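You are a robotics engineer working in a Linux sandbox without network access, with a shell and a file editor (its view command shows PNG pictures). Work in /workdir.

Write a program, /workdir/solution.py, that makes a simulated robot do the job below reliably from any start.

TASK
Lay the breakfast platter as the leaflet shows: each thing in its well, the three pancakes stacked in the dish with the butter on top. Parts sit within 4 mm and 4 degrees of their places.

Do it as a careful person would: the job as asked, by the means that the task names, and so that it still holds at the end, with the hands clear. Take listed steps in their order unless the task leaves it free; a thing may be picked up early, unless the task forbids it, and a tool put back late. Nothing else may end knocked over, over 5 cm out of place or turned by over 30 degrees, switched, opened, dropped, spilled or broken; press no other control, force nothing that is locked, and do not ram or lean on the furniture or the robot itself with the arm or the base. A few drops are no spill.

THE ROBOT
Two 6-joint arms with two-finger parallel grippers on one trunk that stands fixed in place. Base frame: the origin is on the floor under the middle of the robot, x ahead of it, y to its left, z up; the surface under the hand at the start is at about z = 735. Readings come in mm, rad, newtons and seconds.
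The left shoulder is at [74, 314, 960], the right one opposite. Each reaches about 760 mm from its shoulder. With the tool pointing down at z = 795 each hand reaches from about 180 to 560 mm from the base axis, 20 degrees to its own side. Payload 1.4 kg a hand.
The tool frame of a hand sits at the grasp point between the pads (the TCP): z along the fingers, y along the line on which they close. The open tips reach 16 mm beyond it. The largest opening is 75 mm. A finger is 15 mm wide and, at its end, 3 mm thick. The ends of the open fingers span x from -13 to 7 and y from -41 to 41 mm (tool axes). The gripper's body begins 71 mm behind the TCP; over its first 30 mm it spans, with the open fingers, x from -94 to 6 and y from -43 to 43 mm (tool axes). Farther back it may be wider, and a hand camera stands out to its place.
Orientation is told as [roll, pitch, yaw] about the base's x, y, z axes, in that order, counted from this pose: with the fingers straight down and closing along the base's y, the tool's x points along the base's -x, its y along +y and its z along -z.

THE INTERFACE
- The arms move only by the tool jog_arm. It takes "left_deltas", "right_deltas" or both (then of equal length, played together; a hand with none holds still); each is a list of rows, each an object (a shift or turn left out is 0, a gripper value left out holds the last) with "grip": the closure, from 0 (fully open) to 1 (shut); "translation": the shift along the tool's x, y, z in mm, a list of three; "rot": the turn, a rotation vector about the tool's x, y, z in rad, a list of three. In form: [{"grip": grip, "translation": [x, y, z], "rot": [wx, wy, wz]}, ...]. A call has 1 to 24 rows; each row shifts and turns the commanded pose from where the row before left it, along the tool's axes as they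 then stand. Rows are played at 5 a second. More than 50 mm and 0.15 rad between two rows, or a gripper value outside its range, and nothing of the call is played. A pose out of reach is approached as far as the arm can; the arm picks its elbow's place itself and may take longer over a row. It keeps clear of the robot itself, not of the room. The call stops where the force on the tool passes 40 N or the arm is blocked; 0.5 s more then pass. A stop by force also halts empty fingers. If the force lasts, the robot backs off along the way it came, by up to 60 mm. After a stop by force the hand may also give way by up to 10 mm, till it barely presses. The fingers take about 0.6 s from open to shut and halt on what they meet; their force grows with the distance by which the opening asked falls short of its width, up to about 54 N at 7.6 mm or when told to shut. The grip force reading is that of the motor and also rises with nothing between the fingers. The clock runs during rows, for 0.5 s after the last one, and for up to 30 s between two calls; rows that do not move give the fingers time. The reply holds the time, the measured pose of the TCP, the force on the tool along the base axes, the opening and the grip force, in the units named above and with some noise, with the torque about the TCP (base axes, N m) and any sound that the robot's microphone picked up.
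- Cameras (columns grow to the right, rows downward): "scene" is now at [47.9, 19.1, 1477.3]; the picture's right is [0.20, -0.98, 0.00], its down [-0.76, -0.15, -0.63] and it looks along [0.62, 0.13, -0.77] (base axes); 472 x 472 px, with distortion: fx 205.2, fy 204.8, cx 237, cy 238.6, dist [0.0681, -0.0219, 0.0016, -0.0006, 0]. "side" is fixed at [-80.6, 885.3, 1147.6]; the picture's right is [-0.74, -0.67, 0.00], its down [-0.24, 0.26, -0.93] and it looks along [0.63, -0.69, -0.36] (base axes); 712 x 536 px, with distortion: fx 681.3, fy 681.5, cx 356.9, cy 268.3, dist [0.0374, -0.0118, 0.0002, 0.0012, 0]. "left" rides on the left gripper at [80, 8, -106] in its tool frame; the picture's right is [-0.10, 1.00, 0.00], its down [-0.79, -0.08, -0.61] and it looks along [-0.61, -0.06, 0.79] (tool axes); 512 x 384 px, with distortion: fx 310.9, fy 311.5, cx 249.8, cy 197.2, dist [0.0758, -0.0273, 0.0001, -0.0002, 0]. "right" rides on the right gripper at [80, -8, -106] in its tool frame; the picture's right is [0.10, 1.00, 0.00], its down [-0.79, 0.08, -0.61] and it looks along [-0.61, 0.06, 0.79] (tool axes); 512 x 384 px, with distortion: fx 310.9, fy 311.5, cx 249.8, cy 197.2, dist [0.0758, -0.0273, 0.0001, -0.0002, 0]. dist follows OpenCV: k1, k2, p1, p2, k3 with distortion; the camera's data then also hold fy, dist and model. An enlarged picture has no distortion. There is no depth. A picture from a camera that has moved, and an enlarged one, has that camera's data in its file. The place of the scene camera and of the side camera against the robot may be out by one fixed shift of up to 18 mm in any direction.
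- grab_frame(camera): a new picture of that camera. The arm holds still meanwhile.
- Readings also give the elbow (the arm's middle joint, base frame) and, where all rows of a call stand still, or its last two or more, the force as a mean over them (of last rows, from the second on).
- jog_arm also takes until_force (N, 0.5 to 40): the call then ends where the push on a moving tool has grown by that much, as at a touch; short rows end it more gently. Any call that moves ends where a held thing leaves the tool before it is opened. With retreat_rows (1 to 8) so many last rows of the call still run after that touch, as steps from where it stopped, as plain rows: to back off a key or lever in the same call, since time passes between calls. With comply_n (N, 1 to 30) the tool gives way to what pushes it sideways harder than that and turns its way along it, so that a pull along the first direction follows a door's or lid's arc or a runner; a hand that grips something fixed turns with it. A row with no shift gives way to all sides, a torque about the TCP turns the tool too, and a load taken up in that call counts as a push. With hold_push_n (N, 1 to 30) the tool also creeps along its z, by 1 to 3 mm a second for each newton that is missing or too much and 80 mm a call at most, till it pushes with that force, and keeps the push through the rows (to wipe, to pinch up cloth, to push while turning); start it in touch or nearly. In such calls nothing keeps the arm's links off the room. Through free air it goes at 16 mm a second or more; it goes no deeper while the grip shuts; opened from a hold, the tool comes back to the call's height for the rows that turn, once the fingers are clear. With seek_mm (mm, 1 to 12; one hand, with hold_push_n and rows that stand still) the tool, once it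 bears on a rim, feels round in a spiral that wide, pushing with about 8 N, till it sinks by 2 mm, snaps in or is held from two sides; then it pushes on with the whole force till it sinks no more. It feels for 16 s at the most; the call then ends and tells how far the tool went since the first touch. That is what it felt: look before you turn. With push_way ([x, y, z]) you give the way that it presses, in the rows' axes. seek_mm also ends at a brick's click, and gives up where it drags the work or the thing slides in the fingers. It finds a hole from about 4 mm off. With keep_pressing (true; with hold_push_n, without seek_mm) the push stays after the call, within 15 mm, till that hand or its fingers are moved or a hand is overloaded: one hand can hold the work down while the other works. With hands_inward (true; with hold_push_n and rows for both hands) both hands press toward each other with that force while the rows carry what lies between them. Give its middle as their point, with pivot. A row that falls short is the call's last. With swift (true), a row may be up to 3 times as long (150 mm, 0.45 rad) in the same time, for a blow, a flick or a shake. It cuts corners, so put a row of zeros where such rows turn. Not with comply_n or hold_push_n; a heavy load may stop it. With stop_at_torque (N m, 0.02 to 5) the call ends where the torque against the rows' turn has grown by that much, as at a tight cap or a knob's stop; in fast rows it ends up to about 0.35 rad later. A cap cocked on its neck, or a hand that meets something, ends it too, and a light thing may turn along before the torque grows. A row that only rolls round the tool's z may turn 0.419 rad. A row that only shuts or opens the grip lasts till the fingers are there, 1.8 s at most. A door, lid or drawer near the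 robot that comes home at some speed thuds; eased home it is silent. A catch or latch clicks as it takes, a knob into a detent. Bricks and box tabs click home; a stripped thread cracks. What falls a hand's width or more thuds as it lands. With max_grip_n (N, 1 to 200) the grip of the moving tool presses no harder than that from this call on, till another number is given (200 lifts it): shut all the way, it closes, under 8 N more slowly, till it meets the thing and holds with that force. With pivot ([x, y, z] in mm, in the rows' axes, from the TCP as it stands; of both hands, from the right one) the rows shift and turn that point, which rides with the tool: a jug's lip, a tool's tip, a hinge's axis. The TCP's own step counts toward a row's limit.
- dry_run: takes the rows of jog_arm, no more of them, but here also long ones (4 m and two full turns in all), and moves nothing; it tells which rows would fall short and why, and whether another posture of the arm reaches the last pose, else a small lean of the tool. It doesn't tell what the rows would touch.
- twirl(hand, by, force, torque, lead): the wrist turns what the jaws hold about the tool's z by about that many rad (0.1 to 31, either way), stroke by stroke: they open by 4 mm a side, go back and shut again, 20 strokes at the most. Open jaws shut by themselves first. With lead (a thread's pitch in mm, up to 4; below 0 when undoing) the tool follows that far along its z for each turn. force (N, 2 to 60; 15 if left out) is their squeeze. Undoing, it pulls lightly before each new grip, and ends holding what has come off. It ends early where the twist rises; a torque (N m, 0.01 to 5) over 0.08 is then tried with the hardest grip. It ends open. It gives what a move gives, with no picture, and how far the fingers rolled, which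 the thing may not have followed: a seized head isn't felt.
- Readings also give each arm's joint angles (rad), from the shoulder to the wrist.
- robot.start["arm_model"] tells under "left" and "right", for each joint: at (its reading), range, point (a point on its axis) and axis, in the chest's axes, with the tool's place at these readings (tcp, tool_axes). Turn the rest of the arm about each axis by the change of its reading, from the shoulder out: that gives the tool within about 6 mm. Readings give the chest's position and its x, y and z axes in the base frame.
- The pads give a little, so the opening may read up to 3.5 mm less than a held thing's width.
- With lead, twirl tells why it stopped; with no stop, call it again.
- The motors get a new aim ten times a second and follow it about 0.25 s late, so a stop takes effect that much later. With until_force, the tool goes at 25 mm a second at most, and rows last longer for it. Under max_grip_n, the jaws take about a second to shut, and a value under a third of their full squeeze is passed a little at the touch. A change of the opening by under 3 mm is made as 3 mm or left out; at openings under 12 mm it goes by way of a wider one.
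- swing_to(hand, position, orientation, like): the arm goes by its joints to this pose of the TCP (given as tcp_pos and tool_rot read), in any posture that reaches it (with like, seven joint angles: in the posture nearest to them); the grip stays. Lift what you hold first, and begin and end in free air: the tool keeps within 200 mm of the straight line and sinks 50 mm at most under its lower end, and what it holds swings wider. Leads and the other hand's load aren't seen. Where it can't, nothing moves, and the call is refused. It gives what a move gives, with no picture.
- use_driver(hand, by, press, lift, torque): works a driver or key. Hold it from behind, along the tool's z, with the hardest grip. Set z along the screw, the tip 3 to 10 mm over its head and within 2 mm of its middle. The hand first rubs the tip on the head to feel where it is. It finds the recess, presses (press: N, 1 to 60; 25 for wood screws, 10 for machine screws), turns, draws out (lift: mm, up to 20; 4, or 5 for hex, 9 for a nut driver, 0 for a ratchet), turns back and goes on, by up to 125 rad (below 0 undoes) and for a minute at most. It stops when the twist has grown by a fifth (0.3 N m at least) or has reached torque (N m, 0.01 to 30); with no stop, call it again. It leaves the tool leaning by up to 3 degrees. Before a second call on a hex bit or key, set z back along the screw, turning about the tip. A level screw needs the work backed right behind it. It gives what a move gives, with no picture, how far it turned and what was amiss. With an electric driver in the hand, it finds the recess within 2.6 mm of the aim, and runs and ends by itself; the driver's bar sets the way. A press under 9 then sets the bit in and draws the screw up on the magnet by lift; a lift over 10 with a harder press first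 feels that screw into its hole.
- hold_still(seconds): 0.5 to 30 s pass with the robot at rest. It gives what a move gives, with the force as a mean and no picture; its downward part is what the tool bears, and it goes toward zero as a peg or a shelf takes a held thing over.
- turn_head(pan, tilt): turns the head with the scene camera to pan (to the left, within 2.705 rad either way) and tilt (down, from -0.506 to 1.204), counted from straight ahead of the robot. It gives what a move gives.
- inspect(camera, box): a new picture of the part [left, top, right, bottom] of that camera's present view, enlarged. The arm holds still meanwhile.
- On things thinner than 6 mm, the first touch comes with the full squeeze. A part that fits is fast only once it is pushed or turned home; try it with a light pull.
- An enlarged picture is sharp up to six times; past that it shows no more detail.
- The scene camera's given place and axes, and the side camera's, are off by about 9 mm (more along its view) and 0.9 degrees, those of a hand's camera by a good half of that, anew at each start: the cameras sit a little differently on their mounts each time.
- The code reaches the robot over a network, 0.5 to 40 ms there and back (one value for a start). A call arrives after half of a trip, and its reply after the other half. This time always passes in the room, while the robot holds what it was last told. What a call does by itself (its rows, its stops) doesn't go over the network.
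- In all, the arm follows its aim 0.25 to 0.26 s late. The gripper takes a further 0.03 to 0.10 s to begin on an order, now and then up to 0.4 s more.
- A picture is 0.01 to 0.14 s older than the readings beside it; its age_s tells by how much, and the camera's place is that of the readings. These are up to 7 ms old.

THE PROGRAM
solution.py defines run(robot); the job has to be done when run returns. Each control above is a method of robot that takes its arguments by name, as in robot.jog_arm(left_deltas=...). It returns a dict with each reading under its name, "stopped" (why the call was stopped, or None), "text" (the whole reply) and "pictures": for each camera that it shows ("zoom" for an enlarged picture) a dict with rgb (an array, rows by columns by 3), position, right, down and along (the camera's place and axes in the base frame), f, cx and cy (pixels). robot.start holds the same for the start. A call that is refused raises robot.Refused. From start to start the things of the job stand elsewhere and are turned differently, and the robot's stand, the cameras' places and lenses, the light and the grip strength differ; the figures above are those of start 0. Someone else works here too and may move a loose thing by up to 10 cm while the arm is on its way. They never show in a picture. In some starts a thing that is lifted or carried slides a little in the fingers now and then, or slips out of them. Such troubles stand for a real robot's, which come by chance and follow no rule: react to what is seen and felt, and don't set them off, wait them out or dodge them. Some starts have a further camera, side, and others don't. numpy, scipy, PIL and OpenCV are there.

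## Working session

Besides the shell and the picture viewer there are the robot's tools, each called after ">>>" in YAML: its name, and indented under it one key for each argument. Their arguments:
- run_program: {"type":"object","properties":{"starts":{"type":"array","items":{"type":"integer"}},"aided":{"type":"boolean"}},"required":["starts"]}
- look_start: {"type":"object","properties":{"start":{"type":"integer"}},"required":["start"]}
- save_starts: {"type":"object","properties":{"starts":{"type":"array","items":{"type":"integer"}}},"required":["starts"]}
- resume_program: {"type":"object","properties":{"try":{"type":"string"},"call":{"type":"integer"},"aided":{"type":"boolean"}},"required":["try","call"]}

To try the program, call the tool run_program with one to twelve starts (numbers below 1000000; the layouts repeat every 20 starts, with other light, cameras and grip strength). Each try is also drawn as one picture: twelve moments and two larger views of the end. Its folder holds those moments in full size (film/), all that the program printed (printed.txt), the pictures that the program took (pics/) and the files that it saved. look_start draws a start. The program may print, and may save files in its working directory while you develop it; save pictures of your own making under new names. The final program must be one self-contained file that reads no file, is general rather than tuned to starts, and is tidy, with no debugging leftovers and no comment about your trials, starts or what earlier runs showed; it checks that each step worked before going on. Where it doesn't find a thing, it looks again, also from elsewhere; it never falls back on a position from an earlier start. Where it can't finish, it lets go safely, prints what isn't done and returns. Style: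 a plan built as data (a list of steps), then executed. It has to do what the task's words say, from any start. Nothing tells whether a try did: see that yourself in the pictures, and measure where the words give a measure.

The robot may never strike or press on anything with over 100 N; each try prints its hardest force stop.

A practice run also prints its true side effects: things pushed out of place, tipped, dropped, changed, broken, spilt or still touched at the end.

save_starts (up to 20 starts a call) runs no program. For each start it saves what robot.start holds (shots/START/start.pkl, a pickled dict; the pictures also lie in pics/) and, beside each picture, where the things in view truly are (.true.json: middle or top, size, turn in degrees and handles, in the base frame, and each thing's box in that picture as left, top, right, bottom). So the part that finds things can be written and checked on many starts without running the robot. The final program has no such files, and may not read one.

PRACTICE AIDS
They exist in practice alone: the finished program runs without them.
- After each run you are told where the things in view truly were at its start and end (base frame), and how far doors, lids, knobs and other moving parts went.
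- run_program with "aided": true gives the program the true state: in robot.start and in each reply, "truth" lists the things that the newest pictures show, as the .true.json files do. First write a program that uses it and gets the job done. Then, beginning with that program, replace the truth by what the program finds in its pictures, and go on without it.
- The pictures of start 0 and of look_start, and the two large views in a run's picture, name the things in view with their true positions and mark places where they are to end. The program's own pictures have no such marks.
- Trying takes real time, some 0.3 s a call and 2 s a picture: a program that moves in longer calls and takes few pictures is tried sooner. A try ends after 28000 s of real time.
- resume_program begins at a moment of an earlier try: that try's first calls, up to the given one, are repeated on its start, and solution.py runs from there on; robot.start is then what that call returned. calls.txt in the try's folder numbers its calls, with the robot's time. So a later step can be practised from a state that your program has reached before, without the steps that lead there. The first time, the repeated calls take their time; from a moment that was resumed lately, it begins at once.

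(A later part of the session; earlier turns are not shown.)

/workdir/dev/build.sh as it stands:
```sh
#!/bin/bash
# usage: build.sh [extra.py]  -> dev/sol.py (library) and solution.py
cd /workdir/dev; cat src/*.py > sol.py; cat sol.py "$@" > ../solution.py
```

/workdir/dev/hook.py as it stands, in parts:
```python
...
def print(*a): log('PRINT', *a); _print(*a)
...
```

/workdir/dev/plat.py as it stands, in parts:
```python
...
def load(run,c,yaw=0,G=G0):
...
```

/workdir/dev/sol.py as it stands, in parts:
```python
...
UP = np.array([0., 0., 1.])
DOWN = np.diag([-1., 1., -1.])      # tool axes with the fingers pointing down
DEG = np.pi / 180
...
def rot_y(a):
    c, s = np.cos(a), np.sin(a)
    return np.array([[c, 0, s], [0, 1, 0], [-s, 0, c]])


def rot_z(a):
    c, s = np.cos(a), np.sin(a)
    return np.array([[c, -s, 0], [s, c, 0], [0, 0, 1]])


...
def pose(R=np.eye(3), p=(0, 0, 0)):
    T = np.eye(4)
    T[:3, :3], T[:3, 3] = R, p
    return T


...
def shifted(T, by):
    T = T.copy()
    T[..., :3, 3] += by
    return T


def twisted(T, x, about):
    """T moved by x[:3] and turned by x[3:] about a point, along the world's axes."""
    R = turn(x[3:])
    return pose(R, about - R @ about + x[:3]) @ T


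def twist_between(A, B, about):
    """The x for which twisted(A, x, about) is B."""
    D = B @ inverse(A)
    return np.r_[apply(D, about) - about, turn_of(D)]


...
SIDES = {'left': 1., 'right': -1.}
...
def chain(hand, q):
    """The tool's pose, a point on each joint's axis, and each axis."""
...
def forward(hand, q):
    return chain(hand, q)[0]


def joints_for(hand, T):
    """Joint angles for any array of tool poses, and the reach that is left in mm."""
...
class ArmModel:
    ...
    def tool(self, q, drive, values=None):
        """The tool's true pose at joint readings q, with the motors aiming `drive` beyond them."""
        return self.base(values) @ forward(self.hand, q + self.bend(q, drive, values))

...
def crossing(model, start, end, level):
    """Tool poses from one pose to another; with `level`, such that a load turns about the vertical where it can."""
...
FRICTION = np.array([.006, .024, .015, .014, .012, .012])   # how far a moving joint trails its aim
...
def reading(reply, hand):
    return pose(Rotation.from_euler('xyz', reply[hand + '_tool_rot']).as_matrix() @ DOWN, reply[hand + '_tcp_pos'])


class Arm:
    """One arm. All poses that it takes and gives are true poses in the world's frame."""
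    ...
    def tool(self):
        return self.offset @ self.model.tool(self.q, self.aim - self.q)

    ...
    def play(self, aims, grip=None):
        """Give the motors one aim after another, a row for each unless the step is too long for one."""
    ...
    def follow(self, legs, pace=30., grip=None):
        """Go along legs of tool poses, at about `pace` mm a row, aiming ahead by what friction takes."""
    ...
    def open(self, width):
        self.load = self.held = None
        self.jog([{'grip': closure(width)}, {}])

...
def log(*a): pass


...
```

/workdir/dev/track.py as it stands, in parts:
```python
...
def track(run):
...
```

```bash
cd /workdir && cat dev/exp2.py | head -80; echo ------; cat dev/exp3.py | head -80; echo -----; cat dev/harness.py | head -70
```

```text
import pickle, time
LOG = []
def run(robot):
    C = {h: read(robot.start, h) for h in SIDE}
    plat = [t for t in robot.start['truth'] if t['name'] == 'breakfast platter'][0]['centre']
    def call(name, **k):
        r = getattr(robot, name)(**k)
        LOG.append(dict(name=name, k=k, r={a: b for a, b in r.items() if a not in ('pictures', 'text', 'truth')}, C={h: C[h].copy() for h in C}, pics=r.get('pictures')))
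        return r
    def goq(h, q1, extra=3):
        q0 = ik(h, C[h])[0]
        n = 1
        while True:
            Ts = [C[h]] + [fk(h, q0 + (q1 - q0) * (i + 1) / n) for i in range(n)]
            if all(len(rows_to(a, b, 40, .12)) == 1 for a, b in zip(Ts, Ts[1:])): break
            n += 1
        rows = [rows_to(a, b, n=1)[0] for a, b in zip(Ts, Ts[1:])] + [{}] * extra
        C[h] = Ts[-1]
        for i in range(0, len(rows), 24):
            r = call('jog_arm', **{h + '_deltas': rows[i:i + 24]})
            if r['stopped']: print('STOP', r['text'])
        print(h, 'dq', (joints(r, h) - q1).round(3), r[h + '_contact_force'])
        return r
    park = {h: ik(h, T_(Rz(SIDE[h] * .9) @ DOWN, [220, SIDE[h] * 540, 980]))[0] for h in SIDE}
    for h in SIDE: goq(h, park[h])
    r = call('turn_head', pan=0, tilt=1.1)
    p = call('grab_frame', camera='scene')['pictures']['scene']
    def px(p, X):
        d = np.array(X) - p['position']; z = d @ p['along']
        return np.array([p['cx'] + p['f'] * (d @ p['right']) / z, p['cy'] + p['f'] * (d @ p['down']) / z])
    def zoom(X, w):
        u = px(p, X); call('inspect', camera='scene', box=[int(u[0] - w), int(u[1] - w), int(u[0] + w), int(u[1] + w)])
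    zoom(plat, 62)
    for dy in (-100, 100): zoom(np.array(plat) + (0, dy, 0), 39)
    for dy in (-330, 330): zoom(np.array(plat) + (0, dy, 0), 62)
    rng = np.random.default_rng(1)
    for h in SIDE:
        k = 0
        while k < 30:
            pos = np.array([rng.uniform(250, 560), rng.uniform(-200, 300) * SIDE[h], rng.uniform(860, 960)])
            az = np.arctan2(pos[1] - 300 * SIDE[h], pos[0] - 60)
            R = Rz(az) @ rv([rng.uniform(-.6, .6), rng.uniform(-.6, .6), 0]) @ Rz(rng.uniform(-1.9, 1.9)) @ DOWN
            T = T_(R, pos); q, m = ik(h, T)
            if m < 10 or (q < LIM[:, 0] + .1).any() or (q > LIM[:, 1] - .1).any(): continue
            cam = pos + R @ (80, 8 * SIDE[h], -106); ray = R @ np.array([-.3, 0, .95])
            hit = cam + ray * (750 - cam[2]) / ray[2]
            pts = np.array([pos, cam, pos + R @ (-94, 43, -71), pos + R @ (-94, -43, -71)])
            if ray[2] > -.6 or np.abs(hit - plat)[0] > 70 or np.abs(hit - plat)[1] > 120 or pts[:, 2].min() < 860 or pts[:, 0].max() > plat[0] + 140: continue
            goq(h, q); call('grab_frame', camera=h); k += 1
            if k <= 3: zoom(pos + R @ (0, 0, -70), 45)
        goq(h, park[h])
    pickle.dump(LOG, open('log.pkl', 'wb'))
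------
def run(robot):
    s = H(robot)
    for h in SIDE: s.park(h)
    for t in s.truth:
        s.zoom('side', t['centre'], max(t['size']) + 45, t['name'])
    h = 'left'
    for g in (0, .25, .5, .75, .9, 1, 0):
        r = s.call('jog_arm', 'grip', left_deltas=[{'grip': g}], right_deltas=[{'grip': g}]); print(g, r['left_opening'], r['right_opening'], r['left_finger_force'], r['time'])
    for h, pos in (('left', [450, 150, 860]), ('right', [280, -250, 900])):
        s.go(h, T_(DOWN, pos)); q0 = ik(h, s.C[h])[0]
        tri = np.r_[np.arange(0, 20), np.arange(20, -20, -1), np.arange(-20, 1)] / 20
        for t in tri: s.goq(h, q0 + t * np.array([.03, .05, -.045, .04, .04, .04]), extra=0, tag='tri')
        s.park(h)
    for g in (0, .5, 1):
        s.go('left', T_(DOWN, [300, 400, 950])) 
        s.call('jog_arm', 'grip', left_deltas=[{'grip': g}])
        s.zoom('side', [320, 400, 1030], 300, 'gripper')
        s.call('grab_frame', 'fingers', camera='left')
    for yaw in (-.83, .74):
      for g in (0, 1):
        s.go('left', T_(Rz(yaw) @ DOWN, [300, 400, 900]))
        s.call('jog_arm', 'grip', left_deltas=[{'grip': g}])
        s.zoom('side', [300, 400, 980], 260, 'gripper')
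    s.save()
-----
import pickle, time
LOG = []
class H:
    def __init__(s, robot):
        s.robot = robot; s.C = {h: read(robot.start, h) for h in SIDE}; s.truth = robot.start.get('truth')
        s.pics = dict(robot.start['pictures'])
    def call(s, name, tag=None, **k):
        r = getattr(s.robot, name)(**k)
        LOG.append(dict(name=name, tag=tag, k=k, r={a: b for a, b in r.items() if a not in ('pictures',)}, C={h: s.C[h].copy() for h in s.C}, pics=r.get('pictures')))
        if name == 'grab_frame': s.pics.update(r['pictures'])
        if r['stopped']: print('STOP', r['stopped'])
        return r
    def goq(s, h, q1, extra=3, tag=None, mm=40, rad=.12, **k):
        q0 = ik(h, s.C[h])[0]; n = 1
        while True:
            Ts = [s.C[h]] + [fk(h, q0 + (q1 - q0) * (i + 1) / n) for i in range(n)]
            if all(len(rows_to(a, b, mm, rad)) == 1 for a, b in zip(Ts, Ts[1:])): break
            n += 1
        rows = [rows_to(a, b, n=1)[0] for a, b in zip(Ts, Ts[1:])] + [{}] * extra
        s.C[h] = Ts[-1]
        for i in range(0, len(rows), 24): r = s.call('jog_arm', tag, **{h + '_deltas': rows[i:i + 24]}, **k)
        return r
    def go(s, h, T, **k):
        q, m = ik(h, T); assert m > 0 and (q > LIM[:, 0]).all() and (q < LIM[:, 1]).all(), (q, m)
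        return s.goq(h, q, **k)
    def park(s, h): return s.go(h, T_(Rz(SIDE[h] * .9) @ DOWN, [220, SIDE[h] * 540, 980]))
    def zoom(s, cam, X, size, tag=None):
        p = s.pics[cam]; d = np.array(X) - p['position']; z = d @ p['along']; x = np.array([d @ p['right'], d @ p['down']]) / z
        r2 = x @ x; u = x * (1 + p['dist'][0] * r2 + p['dist'][1] * r2 * r2) * p['f'] + (p['cx'], p['cy']); w = size / 2 / z * p['f']
        Hh, W = p['rgb'].shape[:2]; a = w * W / Hh
        try: s.call('inspect', tag, camera=cam, box=[int(max(u[0] - a, 0)), int(max(u[1] - w, 0)), int(min(u[0] + a, W)), int(min(u[1] + w, Hh))])
        except s.robot.Refused as e: print('refused', tag, e)
    def save(s): pickle.dump(LOG, open('log.pkl', 'wb'))
```

```bash
cd /workdir && cat > dev/f1.py <<'E'
from track import *
import matplotlib
E
python -c "import matplotlib" 2>&1; cat > dev/f1.py <<'E'
from track import *
C=[c for c in track('012') if c['ok']]
D=[];Tq=[]
for c in C:
    h=c['h'];T,P,A=chain(h,c['q']);F=np.array(c['r'][h+'_contact_force']);M=np.array(c['r'][h+'_ft_torque'])
    tau=(A*(np.cross((T[:3,3]-P)/1e3,F)+M)).sum(1); D.append(c['aims'][-1]-c['q']);Tq.append(tau)
D=np.array(D);Tq=np.array(Tq)
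for j in range(6):
    k=np.polyfit(D[:,j],Tq[:,j],1); print(j,'K %.1f off %.2f res %.3f'%(k[0],k[1],np.std(Tq[:,j]-np.polyval(k,D[:,j]))))
L=pickle.load(open('/workdir/runs/005_start17/log.pkl','rb'))
tri=[l for l in L if l.get('tag')=='tri'][:81]
q0=None
for l in tri[:62]:
    a=joints_for('left',l['C']['left'])[0]; q=joints_for('left',reading(l['r'],'left'))[0]
    if q0 is None: q0=a
    print((a-q0)*1e3,(q-q0)*1e3)
E
cd dev && python f1.py
```

```text
Traceback (most recent call last):
  File "<string>", line 1, in <module>
    import matplotlib
ModuleNotFoundError: No module named 'matplotlib'
0 K -13.0 off 0.04 res 0.384
1 K -12.7 off -0.14 res 0.838
2 K -41.3 off -0.18 res 0.886
3 K 1.5 off 0.05 res 0.843
4 K -1.0 off -0.01 res 0.157
5 K -3.4 off -0.01 res 0.127
[0. 0. 0. 0. 0. 0.] [  0.6 -15.2   9.8  13.  -12.  -15.4]
[ 1.5  2.5 -2.3  2.   2.   2. ] [ -0.  -14.8   9.3  12.6 -13.9 -16. ]
[ 3.   5.  -4.5  4.   4.   4. ] [  0.4 -14.4   9.3  12.1 -13.9 -13.6]
[ 4.5  7.5 -6.7  6.   6.   6. ] [  3.4 -13.1   5.1  13.1  -7.   -5.6]
[ 6. 10. -9.  8.  8.  8.] [  3.2 -14.1   6.8  10.4  -6.3  -5.8]
[  7.5  12.5 -11.2  10.   10.   10. ] [  5.1 -12.8   4.1  11.8  -6.4  -1.9]
[  9.   15.  -13.5  12.   12.   12. ] [ 5.3 -9.1  2.5 12.6 -4.2 -1.7]
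[ 10.5  17.5 -15.8  14.   14.   14. ] [ 5.2 -8.7  1.7 13.  -4.2 -1.8]
[ 12.  20. -18.  16.  16.  16.] [ 6.2 -7.2 -0.6 14.4 -2.3 -2.8]
[ 13.5  22.5 -20.3  18.   18.   18. ] [ 7.3 -4.   1.1 14.7  6.4  7.3]
[ 15.   25.  -22.5  20.   20.   20. ] [ 6.7 -4.2  1.4 14.   4.5  6.7]
[ 16.5  27.5 -24.8  22.   22.   22. ] [ 6.8 -2.9 -2.5 12.6  8.1 10.8]
[ 18.  30. -27.  24.  24.  24.] [ 7.6 -1.9 -4.4 13.4  8.1 11.6]
[ 19.5  32.5 -29.2  26.   26.   26. ] [  9.9   9.2 -12.6  14.9  14.   12. ]
[ 21.   35.  -31.5  28.   28.   28. ] [ 10.6   9.7 -13.5  15.2  14.   12.6]
[ 22.5  37.5 -33.7  30.   30.   30. ] [ 12.2  11.4 -15.9  13.8  16.8  15.3]
[ 24.  40. -36.  32.  32.  32.] [ 13.4  15.2 -20.1  17.6  19.9  18.5]
[ 25.5  42.5 -38.2  34.   34.   34. ] [ 15.5  14.7 -19.1  16.1  20.2  20.6]
[ 27.   45.  -40.5  36.   36.   36. ] [ 15.   22.8 -25.6  22.3  18.4  20.1]
[ 28.5  47.5 -42.7  38.   38.   38. ] [ 18.   27.9 -34.4  27.3  24.2  25.1]
[ 30.  50. -45.  40.  40.  40.] [ 18.7  29.1 -36.5  28.3  24.2  27.8]
[ 28.5  47.5 -42.7  38.   38.   38. ] [ 19.6  28.3 -35.   27.6  24.2  28.6]
[ 27.   45.  -40.5  36.   36.   36. ] [ 19.1  27.9 -34.4  27.3  24.2  28.2]
[ 25.5  42.5 -38.2  34.   34.   34. ] [ 19.   27.5 -34.4  25.2  23.1  26. ]
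[ 24.  40. -36.  32.  32.  32.] [ 19.8  27.4 -34.2  25.8  24.9  26.9]
[ 22.5  37.5 -33.7  30.   30.   30. ] [ 18.6  27.8 -33.4  25.7  22.4  25.7]
[ 21.   35.  -31.5  28.   28.   28. ] [ 17.5  27.8 -32.8  26.1  22.   26.6]
[ 19.5  32.5 -29.2  26.   26.   26. ] [ 18.2  27.6 -32.   26.2  23.9  27.2]
[ 18.  30. -27.  24.  24.  24.] [ 18.2  27.1 -31.5  26.2  23.8  27.3]
[ 16.5  27.5 -24.8  22.   22.   22. ] [ 16.5  26.  -30.3  23.5  22.7  26.5]
[ 15.   25.  -22.5  20.   20.   20. ] [ 15.3  26.8 -29.8  24.   22.   25.4]
[ 13.5  22.5 -20.3  18.   18.   18. ] [ 14.7  26.6 -29.9  24.3  22.   24.7]
[ 12.  20. -18.  16.  16.  16.] [ 13.7  24.7 -27.2  21.   20.9  24.8]
[ 10.5  17.5 -15.8  14.   14.   14. ] [ 12.6  27.5 -32.7  25.5  20.2  21.7]
[  9.   15.  -13.5  12.   12.   12. ] [ 12.3  26.7 -31.6  25.2  20.2  21.3]
[  7.5  12.5 -11.2  10.   10.   10. ] [ 11.   25.6 -21.9  23.   18.   14. ]
[ 6. 10. -9.  8.  8.  8.] [ 11.7  25.3 -15.1  22.6  20.   16.7]
[ 4.5  7.5 -6.7  6.   6.   6. ] [ 11.   27.1 -19.3  20.9  17.3  16. ]
[ 3.   5.  -4.5  4.   4.   4. ] [ 11.   25.9 -15.7  18.4  17.3  16. ]
[ 1.5  2.5 -2.3  2.   2.   2. ] [  8.8  25.7 -15.3  18.2  17.3  15.7]
[0. 0. 0. 0. 0. 0.] [  7.5  25.  -11.2  14.1  15.5  10.4]
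[-1.5 -2.5  2.3 -2.  -2.  -2. ] [ 3.3 22.9 -1.3  9.3  9.1 10.2]
[-3.  -5.   4.5 -4.  -4.  -4. ] [ 2.3 24.  -3.3  9.8  8.2 11.2]
[-4.5 -7.5  6.7 -6.  -6.  -6. ] [ 2.2 23.  -1.5  9.   8.2 11.1]
[ -6. -10.   9.  -8.  -8.  -8.] [ 0.1 23.  -1.3  5.9  3.   6. ]
[ -7.5 -12.5  11.3 -10.  -10.  -10. ] [ 0.1 23.  -1.3  5.9  3.   6. ]
[ -9.  -15.   13.5 -12.  -12.  -12. ] [-0.8 17.3  0.6  4.2 -0.3  1.1]
[-10.5 -17.5  15.8 -14.  -14.  -14. ] [-2.9 15.8  1.4  4.7 -1.2 -1. ]
[-12. -20.  18. -16. -16. -16.] [-4.9 15.2  2.   4.6 -1.1 -3. ]
[-13.5 -22.5  20.3 -18.  -18.  -18. ] [ -8.   15.9   0.2   5.6  -7.3 -10.1]
[-15.  -25.   22.5 -20.  -20.  -20. ] [ -8.8   1.9  16.5  -6.7  -9.2 -10.8]
[-16.5 -27.5  24.8 -22.  -22.  -22. ] [-10.8  -0.1  19.3 -11.9  -9.8 -10.8]
[-18. -30.  27. -24. -24. -24.] [-11.5  -0.5  20.1 -12.3  -9.8 -11.5]
[-19.5 -32.5  29.2 -26.  -26.  -26. ] [-13.2  -0.9  18.8 -11.5 -12.6 -17.2]
[-21.  -35.   31.5 -28.  -28.  -28. ] [-13.9  -1.7  19.8 -12.3 -14.5 -17.8]
[-22.5 -37.5  33.7 -30.  -30.  -30. ] [-14.2  -0.1  17.3  -9.5 -15.1 -18.2]
[-24. -40.  36. -32. -32. -32.] [-14.3  -1.3  18.6  -9.6 -15.1 -18.3]
[-25.5 -42.5  38.2 -34.  -34.  -34. ] [-14.6  -5.6  20.1 -14.4 -15.8 -21.6]
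[-27.  -45.   40.5 -36.  -36.  -36. ] [-18.2  -8.   16.6 -11.2 -21.2 -22.1]
[-28.5 -47.5  42.8 -38.  -38.  -38. ] [-20.3  -8.7  19.3 -17.1 -27.3 -25.2]
[-30. -50.  45. -40. -40. -40.] [-20.2 -12.9  21.3 -16.9 -26.7 -27.1]
[-28.5 -47.5  42.8 -38.  -38.  -38. ] [-19.9 -14.2  25.7 -19.9 -26.7 -26.8]
```

```bash
cd /workdir && cat > dev/exp6.py <<'E'


import pickle
def run(robot):
    rng = np.random.default_rng(0); OUT = []
    arms = {h: Arm(robot, h) for h in SIDES}
    for h, a in arms.items():
        a.follow([crossing(a.model, a.tool, pose(rot_z(.9 * SIDES[h]) @ DOWN, (220, 540 * SIDES[h], 980)), False)])
    for h, T in (('left', pose(rot_z(-.5) @ DOWN, (400, 60, 900))), ('right', pose(rot_z(.7) @ rot_y(-.45) @ DOWN, (470, -20, 890)))):
        a = arms[h]
        a.follow([crossing(a.model, a.tool, T, False)])
        q0 = joints_for(h, T)[0]; d = FRICTION
        def go(tag, aims, target, **k):
            before = a.q; a.play(aims); OUT.append(dict(h=h, tag=tag, target=target, aim=a.aim, q=a.q, before=before, j=a.reply[h + '_joint angles'], **k))
        for rep in range(7):
            for name, n, v in (('slow', 8, .25), ('mid', 4, .6), ('fast', 2, 1.3), ('step', 1, 2.5)):
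                way = rng.choice([-1, 1], 6); t = q0 + rng.normal(0, .005, 6)
                back = t - way * d * (n * v + 1)
                go(name, [back, back] + [t + way * d * (1 - v * i) for i in range(n - 1, -1, -1)] + [t + way * d], t, way=way)
            for name, amps, hold in (('dith1', np.linspace(2.6, .4, 14), 1), ('dith2', np.linspace(2., .6, 9), 2), ('dith1b', np.linspace(4, .6, 20), 1)):
                way = rng.choice([-1, 1], 6); t = q0 + rng.normal(0, .008, 6)
                go(name, [t + way * d * x * (-1) ** i for i, x in enumerate(amps) for _ in range(hold)] + [t, t], t, way=way)
            for amp in (1.2, 1.6, 2., 2.5):
                way = rng.choice([-1, 1], 6); t = a.q.copy()
                go('pulse%.1f' % amp, [t, t + way * d * amp, t, t], t, way=way)
            t = a.q.copy(); go('hold', [t, t], t, way=np.ones(6))
        a.follow([crossing(a.model, a.tool, pose(rot_z(.9 * SIDES[h]) @ DOWN, (220, 540 * SIDES[h], 980)), False)])
    pickle.dump(OUT, open('out.pkl', 'wb'))
E
bash dev/build.sh exp6.py
```

```text
(no output)
```

>>> run_program:
  starts: [1,2,3]

```text
start 1: the program ran to its end; ended at 511 s after 201 calls; force stops 0; side effects: none; picture: runs/013_start1/film.png
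truly, at the start (base frame, mm): breakfast platter middle [415.0, 25.0, 742.0], turned -90.0 degrees; blue pancake dish middle [497.0, 385.0, 756.0], turned -48.0 degrees; mini pancake middle [347.0, 433.0, 755.0], turned -93.0 degrees; mini pancake middle [336.0, 341.0, 755.0], turned -23.0 degrees; mini pancake middle [261.0, 487.0, 754.0], turned -85.0 degrees; butter cube middle [246.0, 271.0, 750.0], turned 105.0 degrees; white egg cup middle [431.0, 250.0, 762.0], turned 62.0 degrees; boiled egg middle [340.0, 221.0, 763.0], turned 46.0 degrees; blue coffee cup middle [515.0, -236.0, 772.0], turned -122.0 degrees; corked syrup cruet middle [390.0, -387.0, 788.0], turned 31.0 degrees; white jam pot middle [547.0, -414.0, 763.0], turned -60.0 degrees; jam pot lid middle [322.0, -392.0, 756.0], turned 85.0 degrees; rolled red napkin middle [341.0, -206.0, 759.0], turned -92.0 degrees; dessert fork middle [339.0, -266.0, 751.0], turned -90.0 degrees; egg spoon middle [337.0, -322.0, 751.0], turned -94.0 degrees; green prep board middle [400.0, -296.0, 739.0], turned -92.0 degrees
truly, at the end (base frame, mm): breakfast platter middle [415.0, 25.0, 742.0], turned -90.0 degrees; blue pancake dish middle [497.0, 385.0, 756.0], turned -48.0 degrees; mini pancake middle [347.0, 433.0, 755.0], turned -93.0 degrees; mini pancake middle [336.0, 341.0, 755.0], turned -23.0 degrees; mini pancake middle [261.0, 487.0, 754.0], turned -85.0 degrees; butter cube middle [246.0, 271.0, 750.0], turned 105.0 degrees; white egg cup middle [431.0, 250.0, 762.0], turned 62.0 degrees; boiled egg middle [340.0, 221.0, 763.0], turned 46.0 degrees; blue coffee cup middle [515.0, -236.0, 772.0], turned -122.0 degrees; corked syrup cruet middle [390.0, -387.0, 788.0], turned 31.0 degrees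; white jam pot middle [547.0, -414.0, 763.0], turned -60.0 degrees; jam pot lid middle [322.0, -392.0, 756.0], turned 85.0 degrees; rolled red napkin middle [341.0, -206.0, 759.0], turned -92.0 degrees; dessert fork middle [339.0, -266.0, 751.0], turned -90.0 degrees; egg spoon middle [337.0, -322.0, 751.0], turned -94.0 degrees; green prep board middle [381.0, 357.0, 746.0], turned -93.0 degrees

start 2: the program ran to its end; ended at 511 s after 201 calls; force stops 0; side effects: none; picture: runs/013_start2/film.png
truly, at the start (base frame, mm): breakfast platter middle [413.0, 66.0, 742.0], turned -90.0 degrees; blue pancake dish middle [489.0, 510.0, 756.0], turned 67.0 degrees; mini pancake middle [357.0, 477.0, 755.0], turned -90.0 degrees; mini pancake middle [350.0, 385.0, 755.0], turned -20.0 degrees; mini pancake middle [261.0, 503.0, 755.0], turned 27.0 degrees; butter cube middle [270.0, 368.0, 750.0], turned -80.0 degrees; white egg cup middle [458.0, 344.0, 762.0], turned -178.0 degrees; boiled egg middle [580.0, 197.0, 755.0], turned -79.0 degrees; blue coffee cup middle [511.0, -196.0, 772.0], turned 175.0 degrees; corked syrup cruet middle [469.0, -281.0, 788.0], turned -21.0 degrees; white jam pot middle [542.0, -358.0, 763.0], turned 86.0 degrees; jam pot lid middle [304.0, -361.0, 756.0], turned -66.0 degrees; rolled red napkin middle [297.0, -175.0, 759.0], turned -94.0 degrees; dessert fork middle [327.0, -227.0, 751.0], turned -88.0 degrees; egg spoon middle [327.0, -283.0, 751.0], turned -92.0 degrees; green prep board middle [395.0, 403.0, 746.0], turned -90.0 degrees
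truly, at the end (base frame, mm): breakfast platter middle [413.0, 66.0, 742.0], turned -90.0 degrees; blue pancake dish middle [489.0, 510.0, 756.0], turned 67.0 degrees; mini pancake middle [357.0, 477.0, 755.0], turned -90.0 degrees; mini pancake middle [350.0, 385.0, 755.0], turned -20.0 degrees; mini pancake middle [261.0, 503.0, 755.0], turned 27.0 degrees; butter cube middle [270.0, 368.0, 750.0], turned -80.0 degrees; white egg cup middle [458.0, 344.0, 762.0], turned -178.0 degrees; boiled egg middle [580.0, 197.0, 755.0], turned -79.0 degrees; blue coffee cup middle [511.0, -196.0, 772.0], turned 175.0 degrees; corked syrup cruet middle [469.0, -281.0, 788.0], turned -21.0 degrees; white jam pot middle [542.0, -358.0, 763.0], turned 86.0 degrees; jam pot lid middle [304.0, -361.0, 756.0], turned -66.0 degrees; rolled red napkin middle [297.0, -175.0, 759.0], turned -94.0 degrees; dessert fork middle [327.0, -227.0, 751.0], turned -88.0 degrees; egg spoon middle [327.0, -283.0, 751.0], turned -92.0 degrees; green prep board middle [395.0, 403.0, 746.0], turned -90.0 degrees

start 3: the program ran to its end; ended at 507 s after 201 calls; force stops 0; side effects: none; picture: runs/013_start3/film.png
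truly, at the start (base frame, mm): breakfast platter middle [465.0, 75.0, 742.0], turned -90.0 degrees; blue pancake dish middle [562.0, 459.0, 756.0], turned 156.0 degrees; mini pancake middle [409.0, 492.0, 755.0], turned 91.0 degrees; mini pancake middle [380.0, 339.0, 755.0], turned 163.0 degrees; mini pancake middle [301.0, 503.0, 755.0], turned 152.0 degrees; butter cube middle [270.0, 347.0, 747.0], turned -100.0 degrees; white egg cup middle [501.0, 301.0, 762.0], turned -13.0 degrees; boiled egg middle [296.0, 266.0, 755.0], turned -94.0 degrees; blue coffee cup middle [557.0, -186.0, 772.0], turned -117.0 degrees; corked syrup cruet middle [499.0, -284.0, 788.0], turned -177.0 degrees; white jam pot middle [591.0, -350.0, 763.0], turned -43.0 degrees; jam pot lid middle [363.0, -361.0, 756.0], turned 126.0 degrees; rolled red napkin middle [381.0, -170.0, 759.0], turned -87.0 degrees; dessert fork middle [384.0, -230.0, 751.0], turned -85.0 degrees; egg spoon middle [386.0, -286.0, 751.0], turned -89.0 degrees; wooden crank knob middle [560.0, -540.0, 753.0], turned -90.0 degrees
truly, at the end (base frame, mm): breakfast platter middle [465.0, 75.0, 742.0], turned -90.0 degrees; blue pancake dish middle [562.0, 459.0, 756.0], turned 156.0 degrees; mini pancake middle [409.0, 492.0, 755.0], turned 91.0 degrees; mini pancake middle [380.0, 339.0, 755.0], turned 163.0 degrees; mini pancake middle [301.0, 503.0, 755.0], turned 152.0 degrees; butter cube middle [270.0, 347.0, 747.0], turned -100.0 degrees; white egg cup middle [501.0, 301.0, 762.0], turned -13.0 degrees; boiled egg middle [296.0, 266.0, 755.0], turned -94.0 degrees; blue coffee cup middle [557.0, -186.0, 772.0], turned -117.0 degrees; corked syrup cruet middle [499.0, -284.0, 788.0], turned -177.0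 degrees; white jam pot middle [591.0, -350.0, 763.0], turned -43.0 degrees; jam pot lid middle [363.0, -361.0, 756.0], turned 126.0 degrees; rolled red napkin middle [381.0, -170.0, 759.0], turned -87.0 degrees; dessert fork middle [384.0, -230.0, 751.0], turned -85.0 degrees; egg spoon middle [386.0, -286.0, 751.0], turned -89.0 degrees; green prep board middle [445.0, 403.0, 746.0], turned -90.0 degrees
```

```bash
cd /workdir/dev && cat > f2.py <<'E'
from track import *
R={}
for d in sorted(glob.glob(f'/workdir/runs/{sys.argv[1]}*')):
    for o in pickle.load(open(d+'/out.pkl','rb')): o['run']=d[-6:]+o['h'][0]; R.setdefault(o['tag'],[]).append(o)
for tag,L in R.items():
    e=np.array([(o['q']-o['target'])*o['way'] for o in L])*1e3
    p=np.array([(forward(o['h'],o['q'])-forward(o['h'],o['target']))[:3,3] for o in L])
    print('%-9s'%tag,'mean',e.mean(0),'sd',e.std(0),'rms mm',np.sqrt((p**2).mean(0)), 'max xy %.1f'%np.linalg.norm(p[:,:2],axis=1).max())
for tag in ('mid','fast'):
  for run in sorted({o['run'] for o in R[tag]}):
    e=np.array([(o['q']-o['target'])*o['way'] for o in R[tag] if o['run']==run])*1e3; print(tag,run,e.mean(0),e.std(0))
e=np.array([np.delete(o['j'],2)-o['q'] for o in R['hold']])*1e3; print('j-q',e.mean(0),e.std(0))
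E
python f2.py 013
```

```text
slow      mean [-2.  -4.  -0.5 -1.1 -2.1 -1.7] sd [2.  6.9 9.1 6.5 3.3 3.1] rms mm [1.7 1.3 4.2] max xy 4.3
mid       mean [-1.5 -3.3  0.6 -0.4 -1.5 -0.9] sd [ 2.1  5.1 11.4  7.1  3.3  2.6] rms mm [1.7 1.2 3.1] max xy 3.7
fast      mean [-1.1 -0.7  3.   2.1 -3.3 -2.3] sd [ 2.6  5.6 15.   8.9  2.8  3.3] rms mm [2.  1.2 3.3] max xy 4.3
step      mean [-0.8  1.2  3.3 -0.3 -2.  -2.8] sd [ 2.7  7.1 13.4  7.4  2.4  3.2] rms mm [2.1 1.5 3.8] max xy 5.9
dith1     mean [-0.4 -1.1  0.8 -0.4 -0.2  0.1] sd [1.5 6.9 9.9 6.2 2.1 1.9] rms mm [1.3 1.  3.4] max xy 3.1
dith2     mean [-0.1 -2.  -5.   0.5  0.8  0.4] sd [ 1.8  6.4 11.   7.3  1.9  2.3] rms mm [1.7 1.4 4.5] max xy 4.1
dith1b    mean [-0.3 -0.4 -3.3 -0.9  0.6 -0.2] sd [ 1.4  6.7 10.8  6.3  2.2  1.9] rms mm [1.7 1.1 4.4] max xy 4.2
pulse1.2  mean [ 0.4  0.2  2.2  2.4  0.1 -0.2] sd [1.  1.2 6.5 3.6 1.  0.7] rms mm [0.8 0.5 1.6] max xy 2.8
pulse1.6  mean [0.1 0.5 3.4 2.  0.5 0.5] sd [1.2 1.6 6.7 3.5 1.  0.9] rms mm [1.5 1.1 1.7] max xy 4.6
pulse2.0  mean [0.1 2.  2.4 2.8 1.  1. ] sd [1.2 2.9 6.5 3.7 1.3 1.3] rms mm [1.3 1.1 2.2] max xy 4.8
pulse2.5  mean [ 0.2 10.5 11.9  7.6  3.3  3.2] sd [ 1.4  8.1 11.4  5.3  2.2  2.4] rms mm [3.8 2.4 7.8] max xy 11.0
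hold      mean [-0.   0.4  1.8 -1.2 -0.2 -0.3] sd [0.8 0.9 5.4 2.9 1.  0.8] rms mm [0.8 0.6 1.2] max xy 3.9
mid start1l [-0.7 -4.2  1.5  1.  -2.7 -1.7] [ 2.4  3.6 12.9  8.4  3.3  3.5]
mid start1r [-2.2 -1.  -0.  -5.4 -0.8 -1.4] [1.4 5.3 8.9 5.4 1.9 1.6]
mid start2l [-0.2 -3.8  5.8  1.9 -0.6  1. ] [ 1.7  4.7 12.4  8.1  1.7  1.4]
mid start2r [-2.1 -1.4 -6.7 -0.9 -3.2  1.1] [1.3 6.7 6.4 4.5 2.5 1.9]
mid start3l [-2.8 -4.9  6.2 -1.3 -3.9 -1.1] [ 1.8  4.4 10.4  7.1  2.6  1.8]
mid start3r [-0.7 -4.3 -3.4  2.5  2.4 -3. ] [2.1 3.7 9.8 4.9 2.7 2. ]
fast start1l [-1.4 -1.1  4.9  8.  -4.7 -1.7] [ 3.2  3.4 18.9  9.7  2.2  2.5]
fast start1r [-1.1 -3.3  5.5 -4.1 -0.9 -3.9] [ 1.9  7.6 13.1  7.6  2.4  2.1]
fast start2l [ 0.2  0.5  0.4  4.  -2.5 -0.2] [ 1.9  3.9 20.9 12.5  2.2  1.8]
fast start2r [-0.8 -1.9  5.1  0.3 -5.5 -0.3] [2.9 2.7 3.6 3.3 0.8 3.5]
fast start3l [-0.7 -0.6  5.5  0.4 -4.5 -2.9] [ 2.1  7.2 14.4  6.3  1.8  3. ]
fast start3r [-2.9  2.4 -3.3  4.  -1.8 -4.9] [2.4 4.8 9.9 5.9 3.2 3.4]
j-q [-0.1  0.1 -0.2  0.2  0.2 -0. ] [0.6 0.9 1.5 1.3 0.8 0.8]
```

```bash
cd /workdir/dev && cat >> f2.py <<'E'
print()
runs=sorted({o['run'] for o in R['mid']})
for run in runs:
    for tag in ('slow','mid','fast','step','dith1','dith2','dith1b','hold'):
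        L=[o for o in R[tag] if o['run']==run]
        e=np.array([o['q']-o['target'] for o in L])*1e3; w=np.array([o['way'] for o in L])
        co=[np.linalg.lstsq(np.c_[np.ones(len(L)),w[:,j]],e[:,j],rcond=None)[0] for j in range(6)]
        res=np.array([e[:,j]-np.c_[np.ones(len(L)),w[:,j]]@co[j] for j in range(6)]).T
        p=np.array([(forward(o['h'],o['q'])-forward(o['h'],o['target']))[:3,3] for o in L])
        if run[-2] in '12' and tag in('slow','fast','dith1','dith1b','hold'): print(run,'%-7s'%tag,'bias',np.array(co)[:,0],'way',np.array(co)[:,1],'res',res.std(0,ddof=2),'mm',p.mean(0),p.std(0,ddof=1))
E
python f2.py 013 | tail -21
```

```text
start1l slow    bias [ 1.7  3.8  9.6 -4.7  2.9  0.7] way [-0.8 -4.2 -0.5  1.1 -2.9 -1.5] res [1.9 4.  8.6 4.6 2.4 2.8] mm [-1.3  0.9 -3.9] [1.6 0.9 2.8]
start1l fast    bias [ 2.8 -0.2 17.3 -7.7  1.7  1.3] way [-1.8 -1.1  7.4  6.9 -4.4 -1.5] res [2.  4.1 9.5 7.1 1.6 2.5] mm [-2.   0.5 -3.6] [1.6 1.4 2.5]
start1l dith1   bias [ 1.7  3.1  8.9 -4.5  2.3  1.3] way [ 0.3 -1.8 -0.9  0.8  1.2 -0.7] res [1.2 4.6 3.9 2.  2.4 2.1] mm [-1.3  0.4 -3.1] [0.9 0.7 1.7]
start1l dith1b  bias [ 1.3  5.3  9.4 -6.1  2.4  1.2] way [-0.3  0.7 -6.5 -0.3  1.2  0.6] res [1.1 6.7 6.1 5.5 1.6 2.4] mm [-1.2  0.8 -4.6] [1.  0.6 1.4]
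start1l hold    bias [-0.  -0.2  4.4 -2.  -0.2 -0. ] way [-0.  -0.2  4.4 -2.  -0.2 -0. ] res [ 0.8  1.2 11.5  5.5  1.   1. ] mm [-1.1  0.8 -1.8] [1.3 1.  2.1]
start1r slow    bias [ 1.1 11.  -6.6  5.9  1.3  3.8] way [-3.3 -2.  -1.7 -4.3 -1.6 -3.1] res [2.3 4.  1.4 2.6 1.2 1.1] mm [-1.1 -0.4 -3.7] [1.4 1.7 2.2]
start1r fast    bias [-0.9  9.9 -7.8  2.  -0.1  1.3] way [-1.2  3.9  4.4 -3.8 -0.9 -3.3] res [ 2.   3.7 12.5  8.7  2.9  2.1] mm [ 1.1  0.5 -0.9] [2.  1.2 3.5]
start1r dith1   bias [ -0.6  11.2 -10.6   7.3   0.8   0.9] way [-1.1  3.4  3.6  4.1 -0.4  1.8] res [2.  5.4 7.  3.3 1.8 1.8] mm [ 0.4 -0.1 -2. ] [1.4 1.3 2.9]
start1r dith1b  bias [-0.1  6.  -1.4  3.4 -0.4  0.3] way [-0.5  0.7 -4.6 -1.7 -0.6  0.4] res [2.  6.5 8.8 2.8 1.8 2.5] mm [-0.2 -0.2 -1.9] [1.7 1.5 3.6]
start1r hold    bias [-0.   0.2  0.2 -0.2 -0.2 -0.3] way [-0.   0.2  0.2 -0.2 -0.2 -0.3] res [0.8 0.6 0.7 0.6 1.2 1.1] mm [-0.  -0.  -0.3] [0.4 0.3 0.2]
start2l slow    bias [-1.5  4.7  9.2 -6.2 -0.3 -0.4] way [-1.6 -5.2 -0.7  2.   0.2  0.7] res [1.4 3.9 8.4 4.9 3.4 1.4] mm [-0.8  0.9 -4.3] [1.6 1.2 2.9]
start2l fast    bias [  0.8  -2.   19.2 -11.2   1.4  -0.5] way [ 0.1  0.8  3.1  2.4 -2.3 -0.3] res [ 2.1  4.  10.   6.7  2.1  2. ] mm [-1.5  1.  -3.7] [1.2 1.  1.8]
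start2l dith1   bias [-0.2  6.3 12.2 -4.3  1.9  0. ] way [ 0.5 -4.8 -5.9 -1.7  0.5 -0.7] res [0.5 5.  8.7 6.2 1.1 1.3] mm [-0.9  1.2 -4.5] [0.7 0.8 1.3]
start2l dith1b  bias [ 0.   4.4 13.8 -8.7  1.7 -0.1] way [-0.9 -0.8 -5.3  0.4 -0.3 -0.6] res [0.8 3.6 4.  5.7 1.3 1.6] mm [-1.2  1.4 -5.1] [0.7 0.6 1. ]
start2l hold    bias [-0.2  0.7  0.2 -0.8  0.  -0.2] way [-0.2  0.7  0.2 -0.8  0.  -0.2] res [1.  1.2 4.1 3.  0.6 0.8] mm [ 0.3  0.1 -0.7] [0.6 0.2 0.9]
start2r slow    bias [-0.1  4.6 -0.5  2.7 -1.5 -0.1] way [-2.1 -4.8 -3.1  2.7 -2.7  0.9] res [1.4 2.8 7.3 3.  2.6 1.9] mm [-0.4 -0.1 -1.9] [1.5 1.1 2.8]
start2r fast    bias [-1.8  2.8 -2.5  0.1 -0.3 -2.4] way [-1.   0.2  4.8  0.4 -5.3 -1.4] res [2.7 2.1 3.1 4.  0.9 3.2] mm [ 0.8  0.  -0.3] [1.2 0.8 1.2]
start2r dith1   bias [-0.2  6.   0.3  1.5 -1.3 -0.8] way [0.  2.1 2.2 2.6 0.5 0.5] res [0.8 2.9 4.4 3.1 2.  1.4] mm [-0.8 -0.5 -2.7] [0.5 0.5 1.2]
start2r dith1b  bias [ 0.3  6.9  1.3  1.1 -2.2 -0.8] way [-0.9  1.5  0.2 -0.8 -0.5 -0.8] res [0.8 2.3 2.7 3.2 1.4 1.9] mm [-1.1 -0.3 -3.5] [0.4 0.7 1. ]
start2r hold    bias [-0.1  0.2 -0.  -0.5 -0.2 -0.1] way [-0.1  0.2 -0.  -0.5 -0.2 -0.1] res [1.2 0.6 0.7 2.6 1.7 1.3] mm [ 0.2  0.1 -0.2] [0.5 0.2 0.2]
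```

```bash
cd /workdir && cat > dev/exp7.py <<'E'


import pickle
def run(robot):
    rng = np.random.default_rng(0); OUT = []
    arms = {h: Arm(robot, h) for h in SIDES}
    for h, a in arms.items():
        a.follow([crossing(a.model, a.tool, pose(rot_z(.9 * SIDES[h]) @ DOWN, (220, 540 * SIDES[h], 980)), False)])
    for h, T0 in (('left', pose(rot_z(-.5) @ DOWN, (400, 60, 900))), ('right', pose(rot_z(.7) @ rot_y(-.45) @ DOWN, (470, -20, 890)))):
        a = arms[h]; d = FRICTION
        a.follow([crossing(a.model, a.tool, T0, False)])
        for rep in range(5):
            for name in ('dither', 'joint', 'wrist', 'cart'):
                T = twisted(T0, np.r_[rng.normal(0, 10, 3), rng.normal(0, .05, 3)], T0[:3, 3])
                a.follow([np.array([a.tool, shifted(T, 25 * UP)]), np.array([shifted(T, 25 * UP), shifted(T, 3 * UP)])], 10)
                errs = [twist_between(a.tool, T, T[:3, 3])]; bias = np.zeros(6); t0 = a.reply['time']
                for it in range(4 if name == 'dither' else 10):
                    _, P, A = chain(h, a.q); J = np.c_[np.cross(A, a.tool[:3, 3] - P), A].T
                    e = np.linalg.solve(J, errs[-1]); lead = a.aim - a.q
                    if name == 'dither':
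                        if it: bias += .6 * e
                        t = a.q + e + bias
                        a.play([t + d * x * (-1) ** i for i, x in enumerate(np.linspace(2.6, 1.1, 9))] + [t])
                    elif name == 'cart':
                        a.play([a.aim + e * (1 if it % 1 == 0 else 0)])
                    else:
                        if name == 'wrist':
                            W = 1 / np.array([.3, .3, 1., DEG, DEG, DEG]); S = 1 / np.array([.004, .003, .003, .012, .012, .02])
                            e = np.linalg.lstsq(np.vstack([J * W[:, None], np.diag(S)]), np.r_[errs[-1] * W, np.zeros(6)], rcond=None)[0]
                        s = np.sign(e); move = np.abs(e) > (.0008, .002, .002, .0015, .002, .006)
                        lead = np.where(move, s * np.maximum(lead * s, .6 * d) + .8 * e, .7 * lead)
                        a.play([a.q + lead])
                    errs.append(twist_between(a.tool, T, T[:3, 3]))
                OUT.append(dict(h=h, tag=name, errs=np.array(errs), t=a.reply['time'] - t0))
        a.follow([crossing(a.model, a.tool, pose(rot_z(.9 * SIDES[h]) @ DOWN, (220, 540 * SIDES[h], 980)), False)])
    pickle.dump(OUT, open('out.pkl', 'wb'))
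E
bash dev/build.sh exp7.py; cat > dev/f3.py <<'E'
from track import *
R={}
for d in sorted(glob.glob(f'/workdir/runs/{sys.argv[1]}*')):
    for o in pickle.load(open(d+'/out.pkl','rb')): R.setdefault(o['tag'],[]).append(o)
for tag,L in R.items():
    E=np.array([o['errs'] for o in L]); xy=np.linalg.norm(E[...,:2],axis=-1); z=E[...,2]; r=np.linalg.norm(E[...,3:],axis=-1)/DEG
    print(tag,'t %.1f'%np.mean([o['t'] for o in L])); print('  xy',np.sqrt((xy**2).mean(0)),'z',np.sqrt((z**2).mean(0)),'rot',r.max(0))
    for a,b in((.8,1.5),(1.2,2)): print('  P',a,b,np.maximum.accumulate((xy<a)&(abs(z)<b),1).mean(0)*100)
E
```

```text
(no output)
```

>>> run_program:
  starts: [1,2]

```text
start 1: the program crashed; ended at 109 s after 69 calls; force stops 0; side effects: none; picture: runs/014_start1/film.png
truly, at the start (base frame, mm): breakfast platter middle [415.0, 25.0, 742.0], turned -90.0 degrees; blue pancake dish middle [497.0, 385.0, 756.0], turned -48.0 degrees; mini pancake middle [347.0, 433.0, 755.0], turned -93.0 degrees; mini pancake middle [336.0, 341.0, 755.0], turned -23.0 degrees; mini pancake middle [261.0, 487.0, 754.0], turned -85.0 degrees; butter cube middle [246.0, 271.0, 750.0], turned 105.0 degrees; white egg cup middle [431.0, 250.0, 762.0], turned 62.0 degrees; boiled egg middle [340.0, 221.0, 763.0], turned 46.0 degrees; blue coffee cup middle [515.0, -236.0, 772.0], turned -122.0 degrees; corked syrup cruet middle [390.0, -387.0, 788.0], turned 31.0 degrees; white jam pot middle [547.0, -414.0, 763.0], turned -60.0 degrees; jam pot lid middle [322.0, -392.0, 756.0], turned 85.0 degrees; rolled red napkin middle [341.0, -206.0, 759.0], turned -92.0 degrees; dessert fork middle [339.0, -266.0, 751.0], turned -90.0 degrees; egg spoon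 middle [337.0, -322.0, 751.0], turned -94.0 degrees; green prep board middle [400.0, -296.0, 739.0], turned -92.0 degrees
truly, at the end (base frame, mm): breakfast platter middle [415.0, 25.0, 742.0], turned -90.0 degrees; blue pancake dish middle [497.0, 385.0, 756.0], turned -48.0 degrees; mini pancake middle [347.0, 433.0, 755.0], turned -93.0 degrees; mini pancake middle [336.0, 341.0, 755.0], turned -23.0 degrees; mini pancake middle [261.0, 487.0, 754.0], turned -85.0 degrees; butter cube middle [246.0, 271.0, 750.0], turned 105.0 degrees; white egg cup middle [431.0, 250.0, 762.0], turned 62.0 degrees; boiled egg middle [340.0, 221.0, 763.0], turned 46.0 degrees; blue coffee cup middle [515.0, -236.0, 772.0], turned -122.0 degrees; corked syrup cruet middle [390.0, -387.0, 788.0], turned 31.0 degrees; white jam pot middle [547.0, -414.0, 763.0], turned -60.0 degrees; jam pot lid middle [322.0, -392.0, 756.0], turned 85.0 degrees; rolled red napkin middle [341.0, -206.0, 759.0], turned -92.0 degrees; dessert fork middle [339.0, -266.0, 751.0], turned -90.0 degrees; egg spoon middle [337.0, -322.0, 751.0], turned -94.0 degrees; leaflet middle [730.0, 8.0, 868.0], turned -101.0 degrees
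Traceback (most recent call last):
  File "solution.py", line 1907, in run
    a.follow([np.array([a.tool, shifted(T, 25 * UP)]), np.array([shifted(T, 25 * UP), shifted(T, 3 * UP)])], 10)
    ~~~~~~~~^^^^^^^^^^^^^^^^^^^^^^^^^^^^^^^^^^^^^^^^^^^^^^^^^^^^^^^^^^^^^^^^^^^^^^^^^^^^^^^^^^^^^^^^^^^^^^^^^^^^
  File "solution.py", line 1388, in follow
    self.play(aims + [(aims or [self.aim])[-1]], grip)
    ~~~~~~~~~^^^^^^^^^^^^^^^^^^^^^^^^^^^^^^^^^^^^^^^^^
  File "solution.py", line 1365, in play
    raise Trouble(f'the {self.hand} arm stopped: {self.reply["stopped"] or "out of reach"}')
<run_path>.Trouble: the left arm stopped: out of reach

start 2: the program crashed; ended at 109 s after 69 calls; force stops 0; side effects: none; picture: runs/014_start2/film.png
truly, at the start (base frame, mm): breakfast platter middle [413.0, 66.0, 742.0], turned -90.0 degrees; blue pancake dish middle [489.0, 510.0, 756.0], turned 67.0 degrees; mini pancake middle [357.0, 477.0, 755.0], turned -90.0 degrees; mini pancake middle [350.0, 385.0, 755.0], turned -20.0 degrees; mini pancake middle [261.0, 503.0, 755.0], turned 27.0 degrees; butter cube middle [270.0, 368.0, 750.0], turned -80.0 degrees; white egg cup middle [458.0, 344.0, 762.0], turned -178.0 degrees; boiled egg middle [580.0, 197.0, 755.0], turned -79.0 degrees; blue coffee cup middle [511.0, -196.0, 772.0], turned 175.0 degrees; corked syrup cruet middle [469.0, -281.0, 788.0], turned -21.0 degrees; white jam pot middle [542.0, -358.0, 763.0], turned 86.0 degrees; jam pot lid middle [304.0, -361.0, 756.0], turned -66.0 degrees; rolled red napkin middle [297.0, -175.0, 759.0], turned -94.0 degrees; dessert fork middle [327.0, -227.0, 751.0], turned -88.0 degrees; egg spoon middle [327.0, -283.0, 751.0], turned -92.0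 degrees; green prep board middle [395.0, 403.0, 746.0], turned -90.0 degrees
truly, at the end (base frame, mm): breakfast platter middle [413.0, 66.0, 742.0], turned -90.0 degrees; blue pancake dish middle [489.0, 510.0, 756.0], turned 67.0 degrees; mini pancake middle [357.0, 477.0, 755.0], turned -90.0 degrees; mini pancake middle [350.0, 385.0, 755.0], turned -20.0 degrees; mini pancake middle [261.0, 503.0, 755.0], turned 27.0 degrees; butter cube middle [270.0, 368.0, 750.0], turned -80.0 degrees; white egg cup middle [458.0, 344.0, 762.0], turned -178.0 degrees; boiled egg middle [580.0, 197.0, 755.0], turned -79.0 degrees; blue coffee cup middle [511.0, -196.0, 772.0], turned 175.0 degrees; corked syrup cruet middle [469.0, -281.0, 788.0], turned -21.0 degrees; white jam pot middle [542.0, -358.0, 763.0], turned 86.0 degrees; jam pot lid middle [304.0, -361.0, 756.0], turned -66.0 degrees; rolled red napkin middle [297.0, -175.0, 759.0], turned -94.0 degrees; dessert fork middle [327.0, -227.0, 751.0], turned -88.0 degrees; egg spoon middle [327.0, -283.0, 751.0], turned -92.0 degrees; leaflet middle [706.0, 94.0, 868.0], turned -89.0 degrees
Traceback (most recent call last):
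  File "solution.py", line 1907, in run
    a.follow([np.array([a.tool, shifted(T, 25 * UP)]), np.array([shifted(T, 25 * UP), shifted(T, 3 * UP)])], 10)
    ~~~~~~~~^^^^^^^^^^^^^^^^^^^^^^^^^^^^^^^^^^^^^^^^^^^^^^^^^^^^^^^^^^^^^^^^^^^^^^^^^^^^^^^^^^^^^^^^^^^^^^^^^^^^
  File "solution.py", line 1388, in follow
    self.play(aims + [(aims or [self.aim])[-1]], grip)
    ~~~~~~~~~^^^^^^^^^^^^^^^^^^^^^^^^^^^^^^^^^^^^^^^^^
  File "solution.py", line 1365, in play
    raise Trouble(f'the {self.hand} arm stopped: {self.reply["stopped"] or "out of reach"}')
<run_path>.Trouble: the left arm stopped: out of reach
```

```bash
cd /workdir/dev && python f3.py 014
```

```text
Traceback (most recent call last):
  File "/workdir/dev/f3.py", line 4, in <module>
    for o in pickle.load(open(d+'/out.pkl','rb')): R.setdefault(o['tag'],[]).append(o)
                         ~~~~^^^^^^^^^^^^^^^^^^^
FileNotFoundError: [Errno 2] No such file or directory: '/workdir/runs/014_start1/out.pkl'
```

```bash
cd /workdir && sed -i 's/(400, 60, 900)/(350, 80, 865)/; s/(470, -20, 890)/(470, -20, 880)/' dev/exp7.py && bash dev/build.sh exp7.py && cd dev && python -c "
from sol import *
print(joints_for('left',pose(rot_z(-.5) @ DOWN, (350, 80, 900))))"
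```

```text
(array([0.63296923, 0.55539225, 1.43098616, 1.15521425, 1.57079633,
       0.13296923]), np.float64(88.78369642304892))
```

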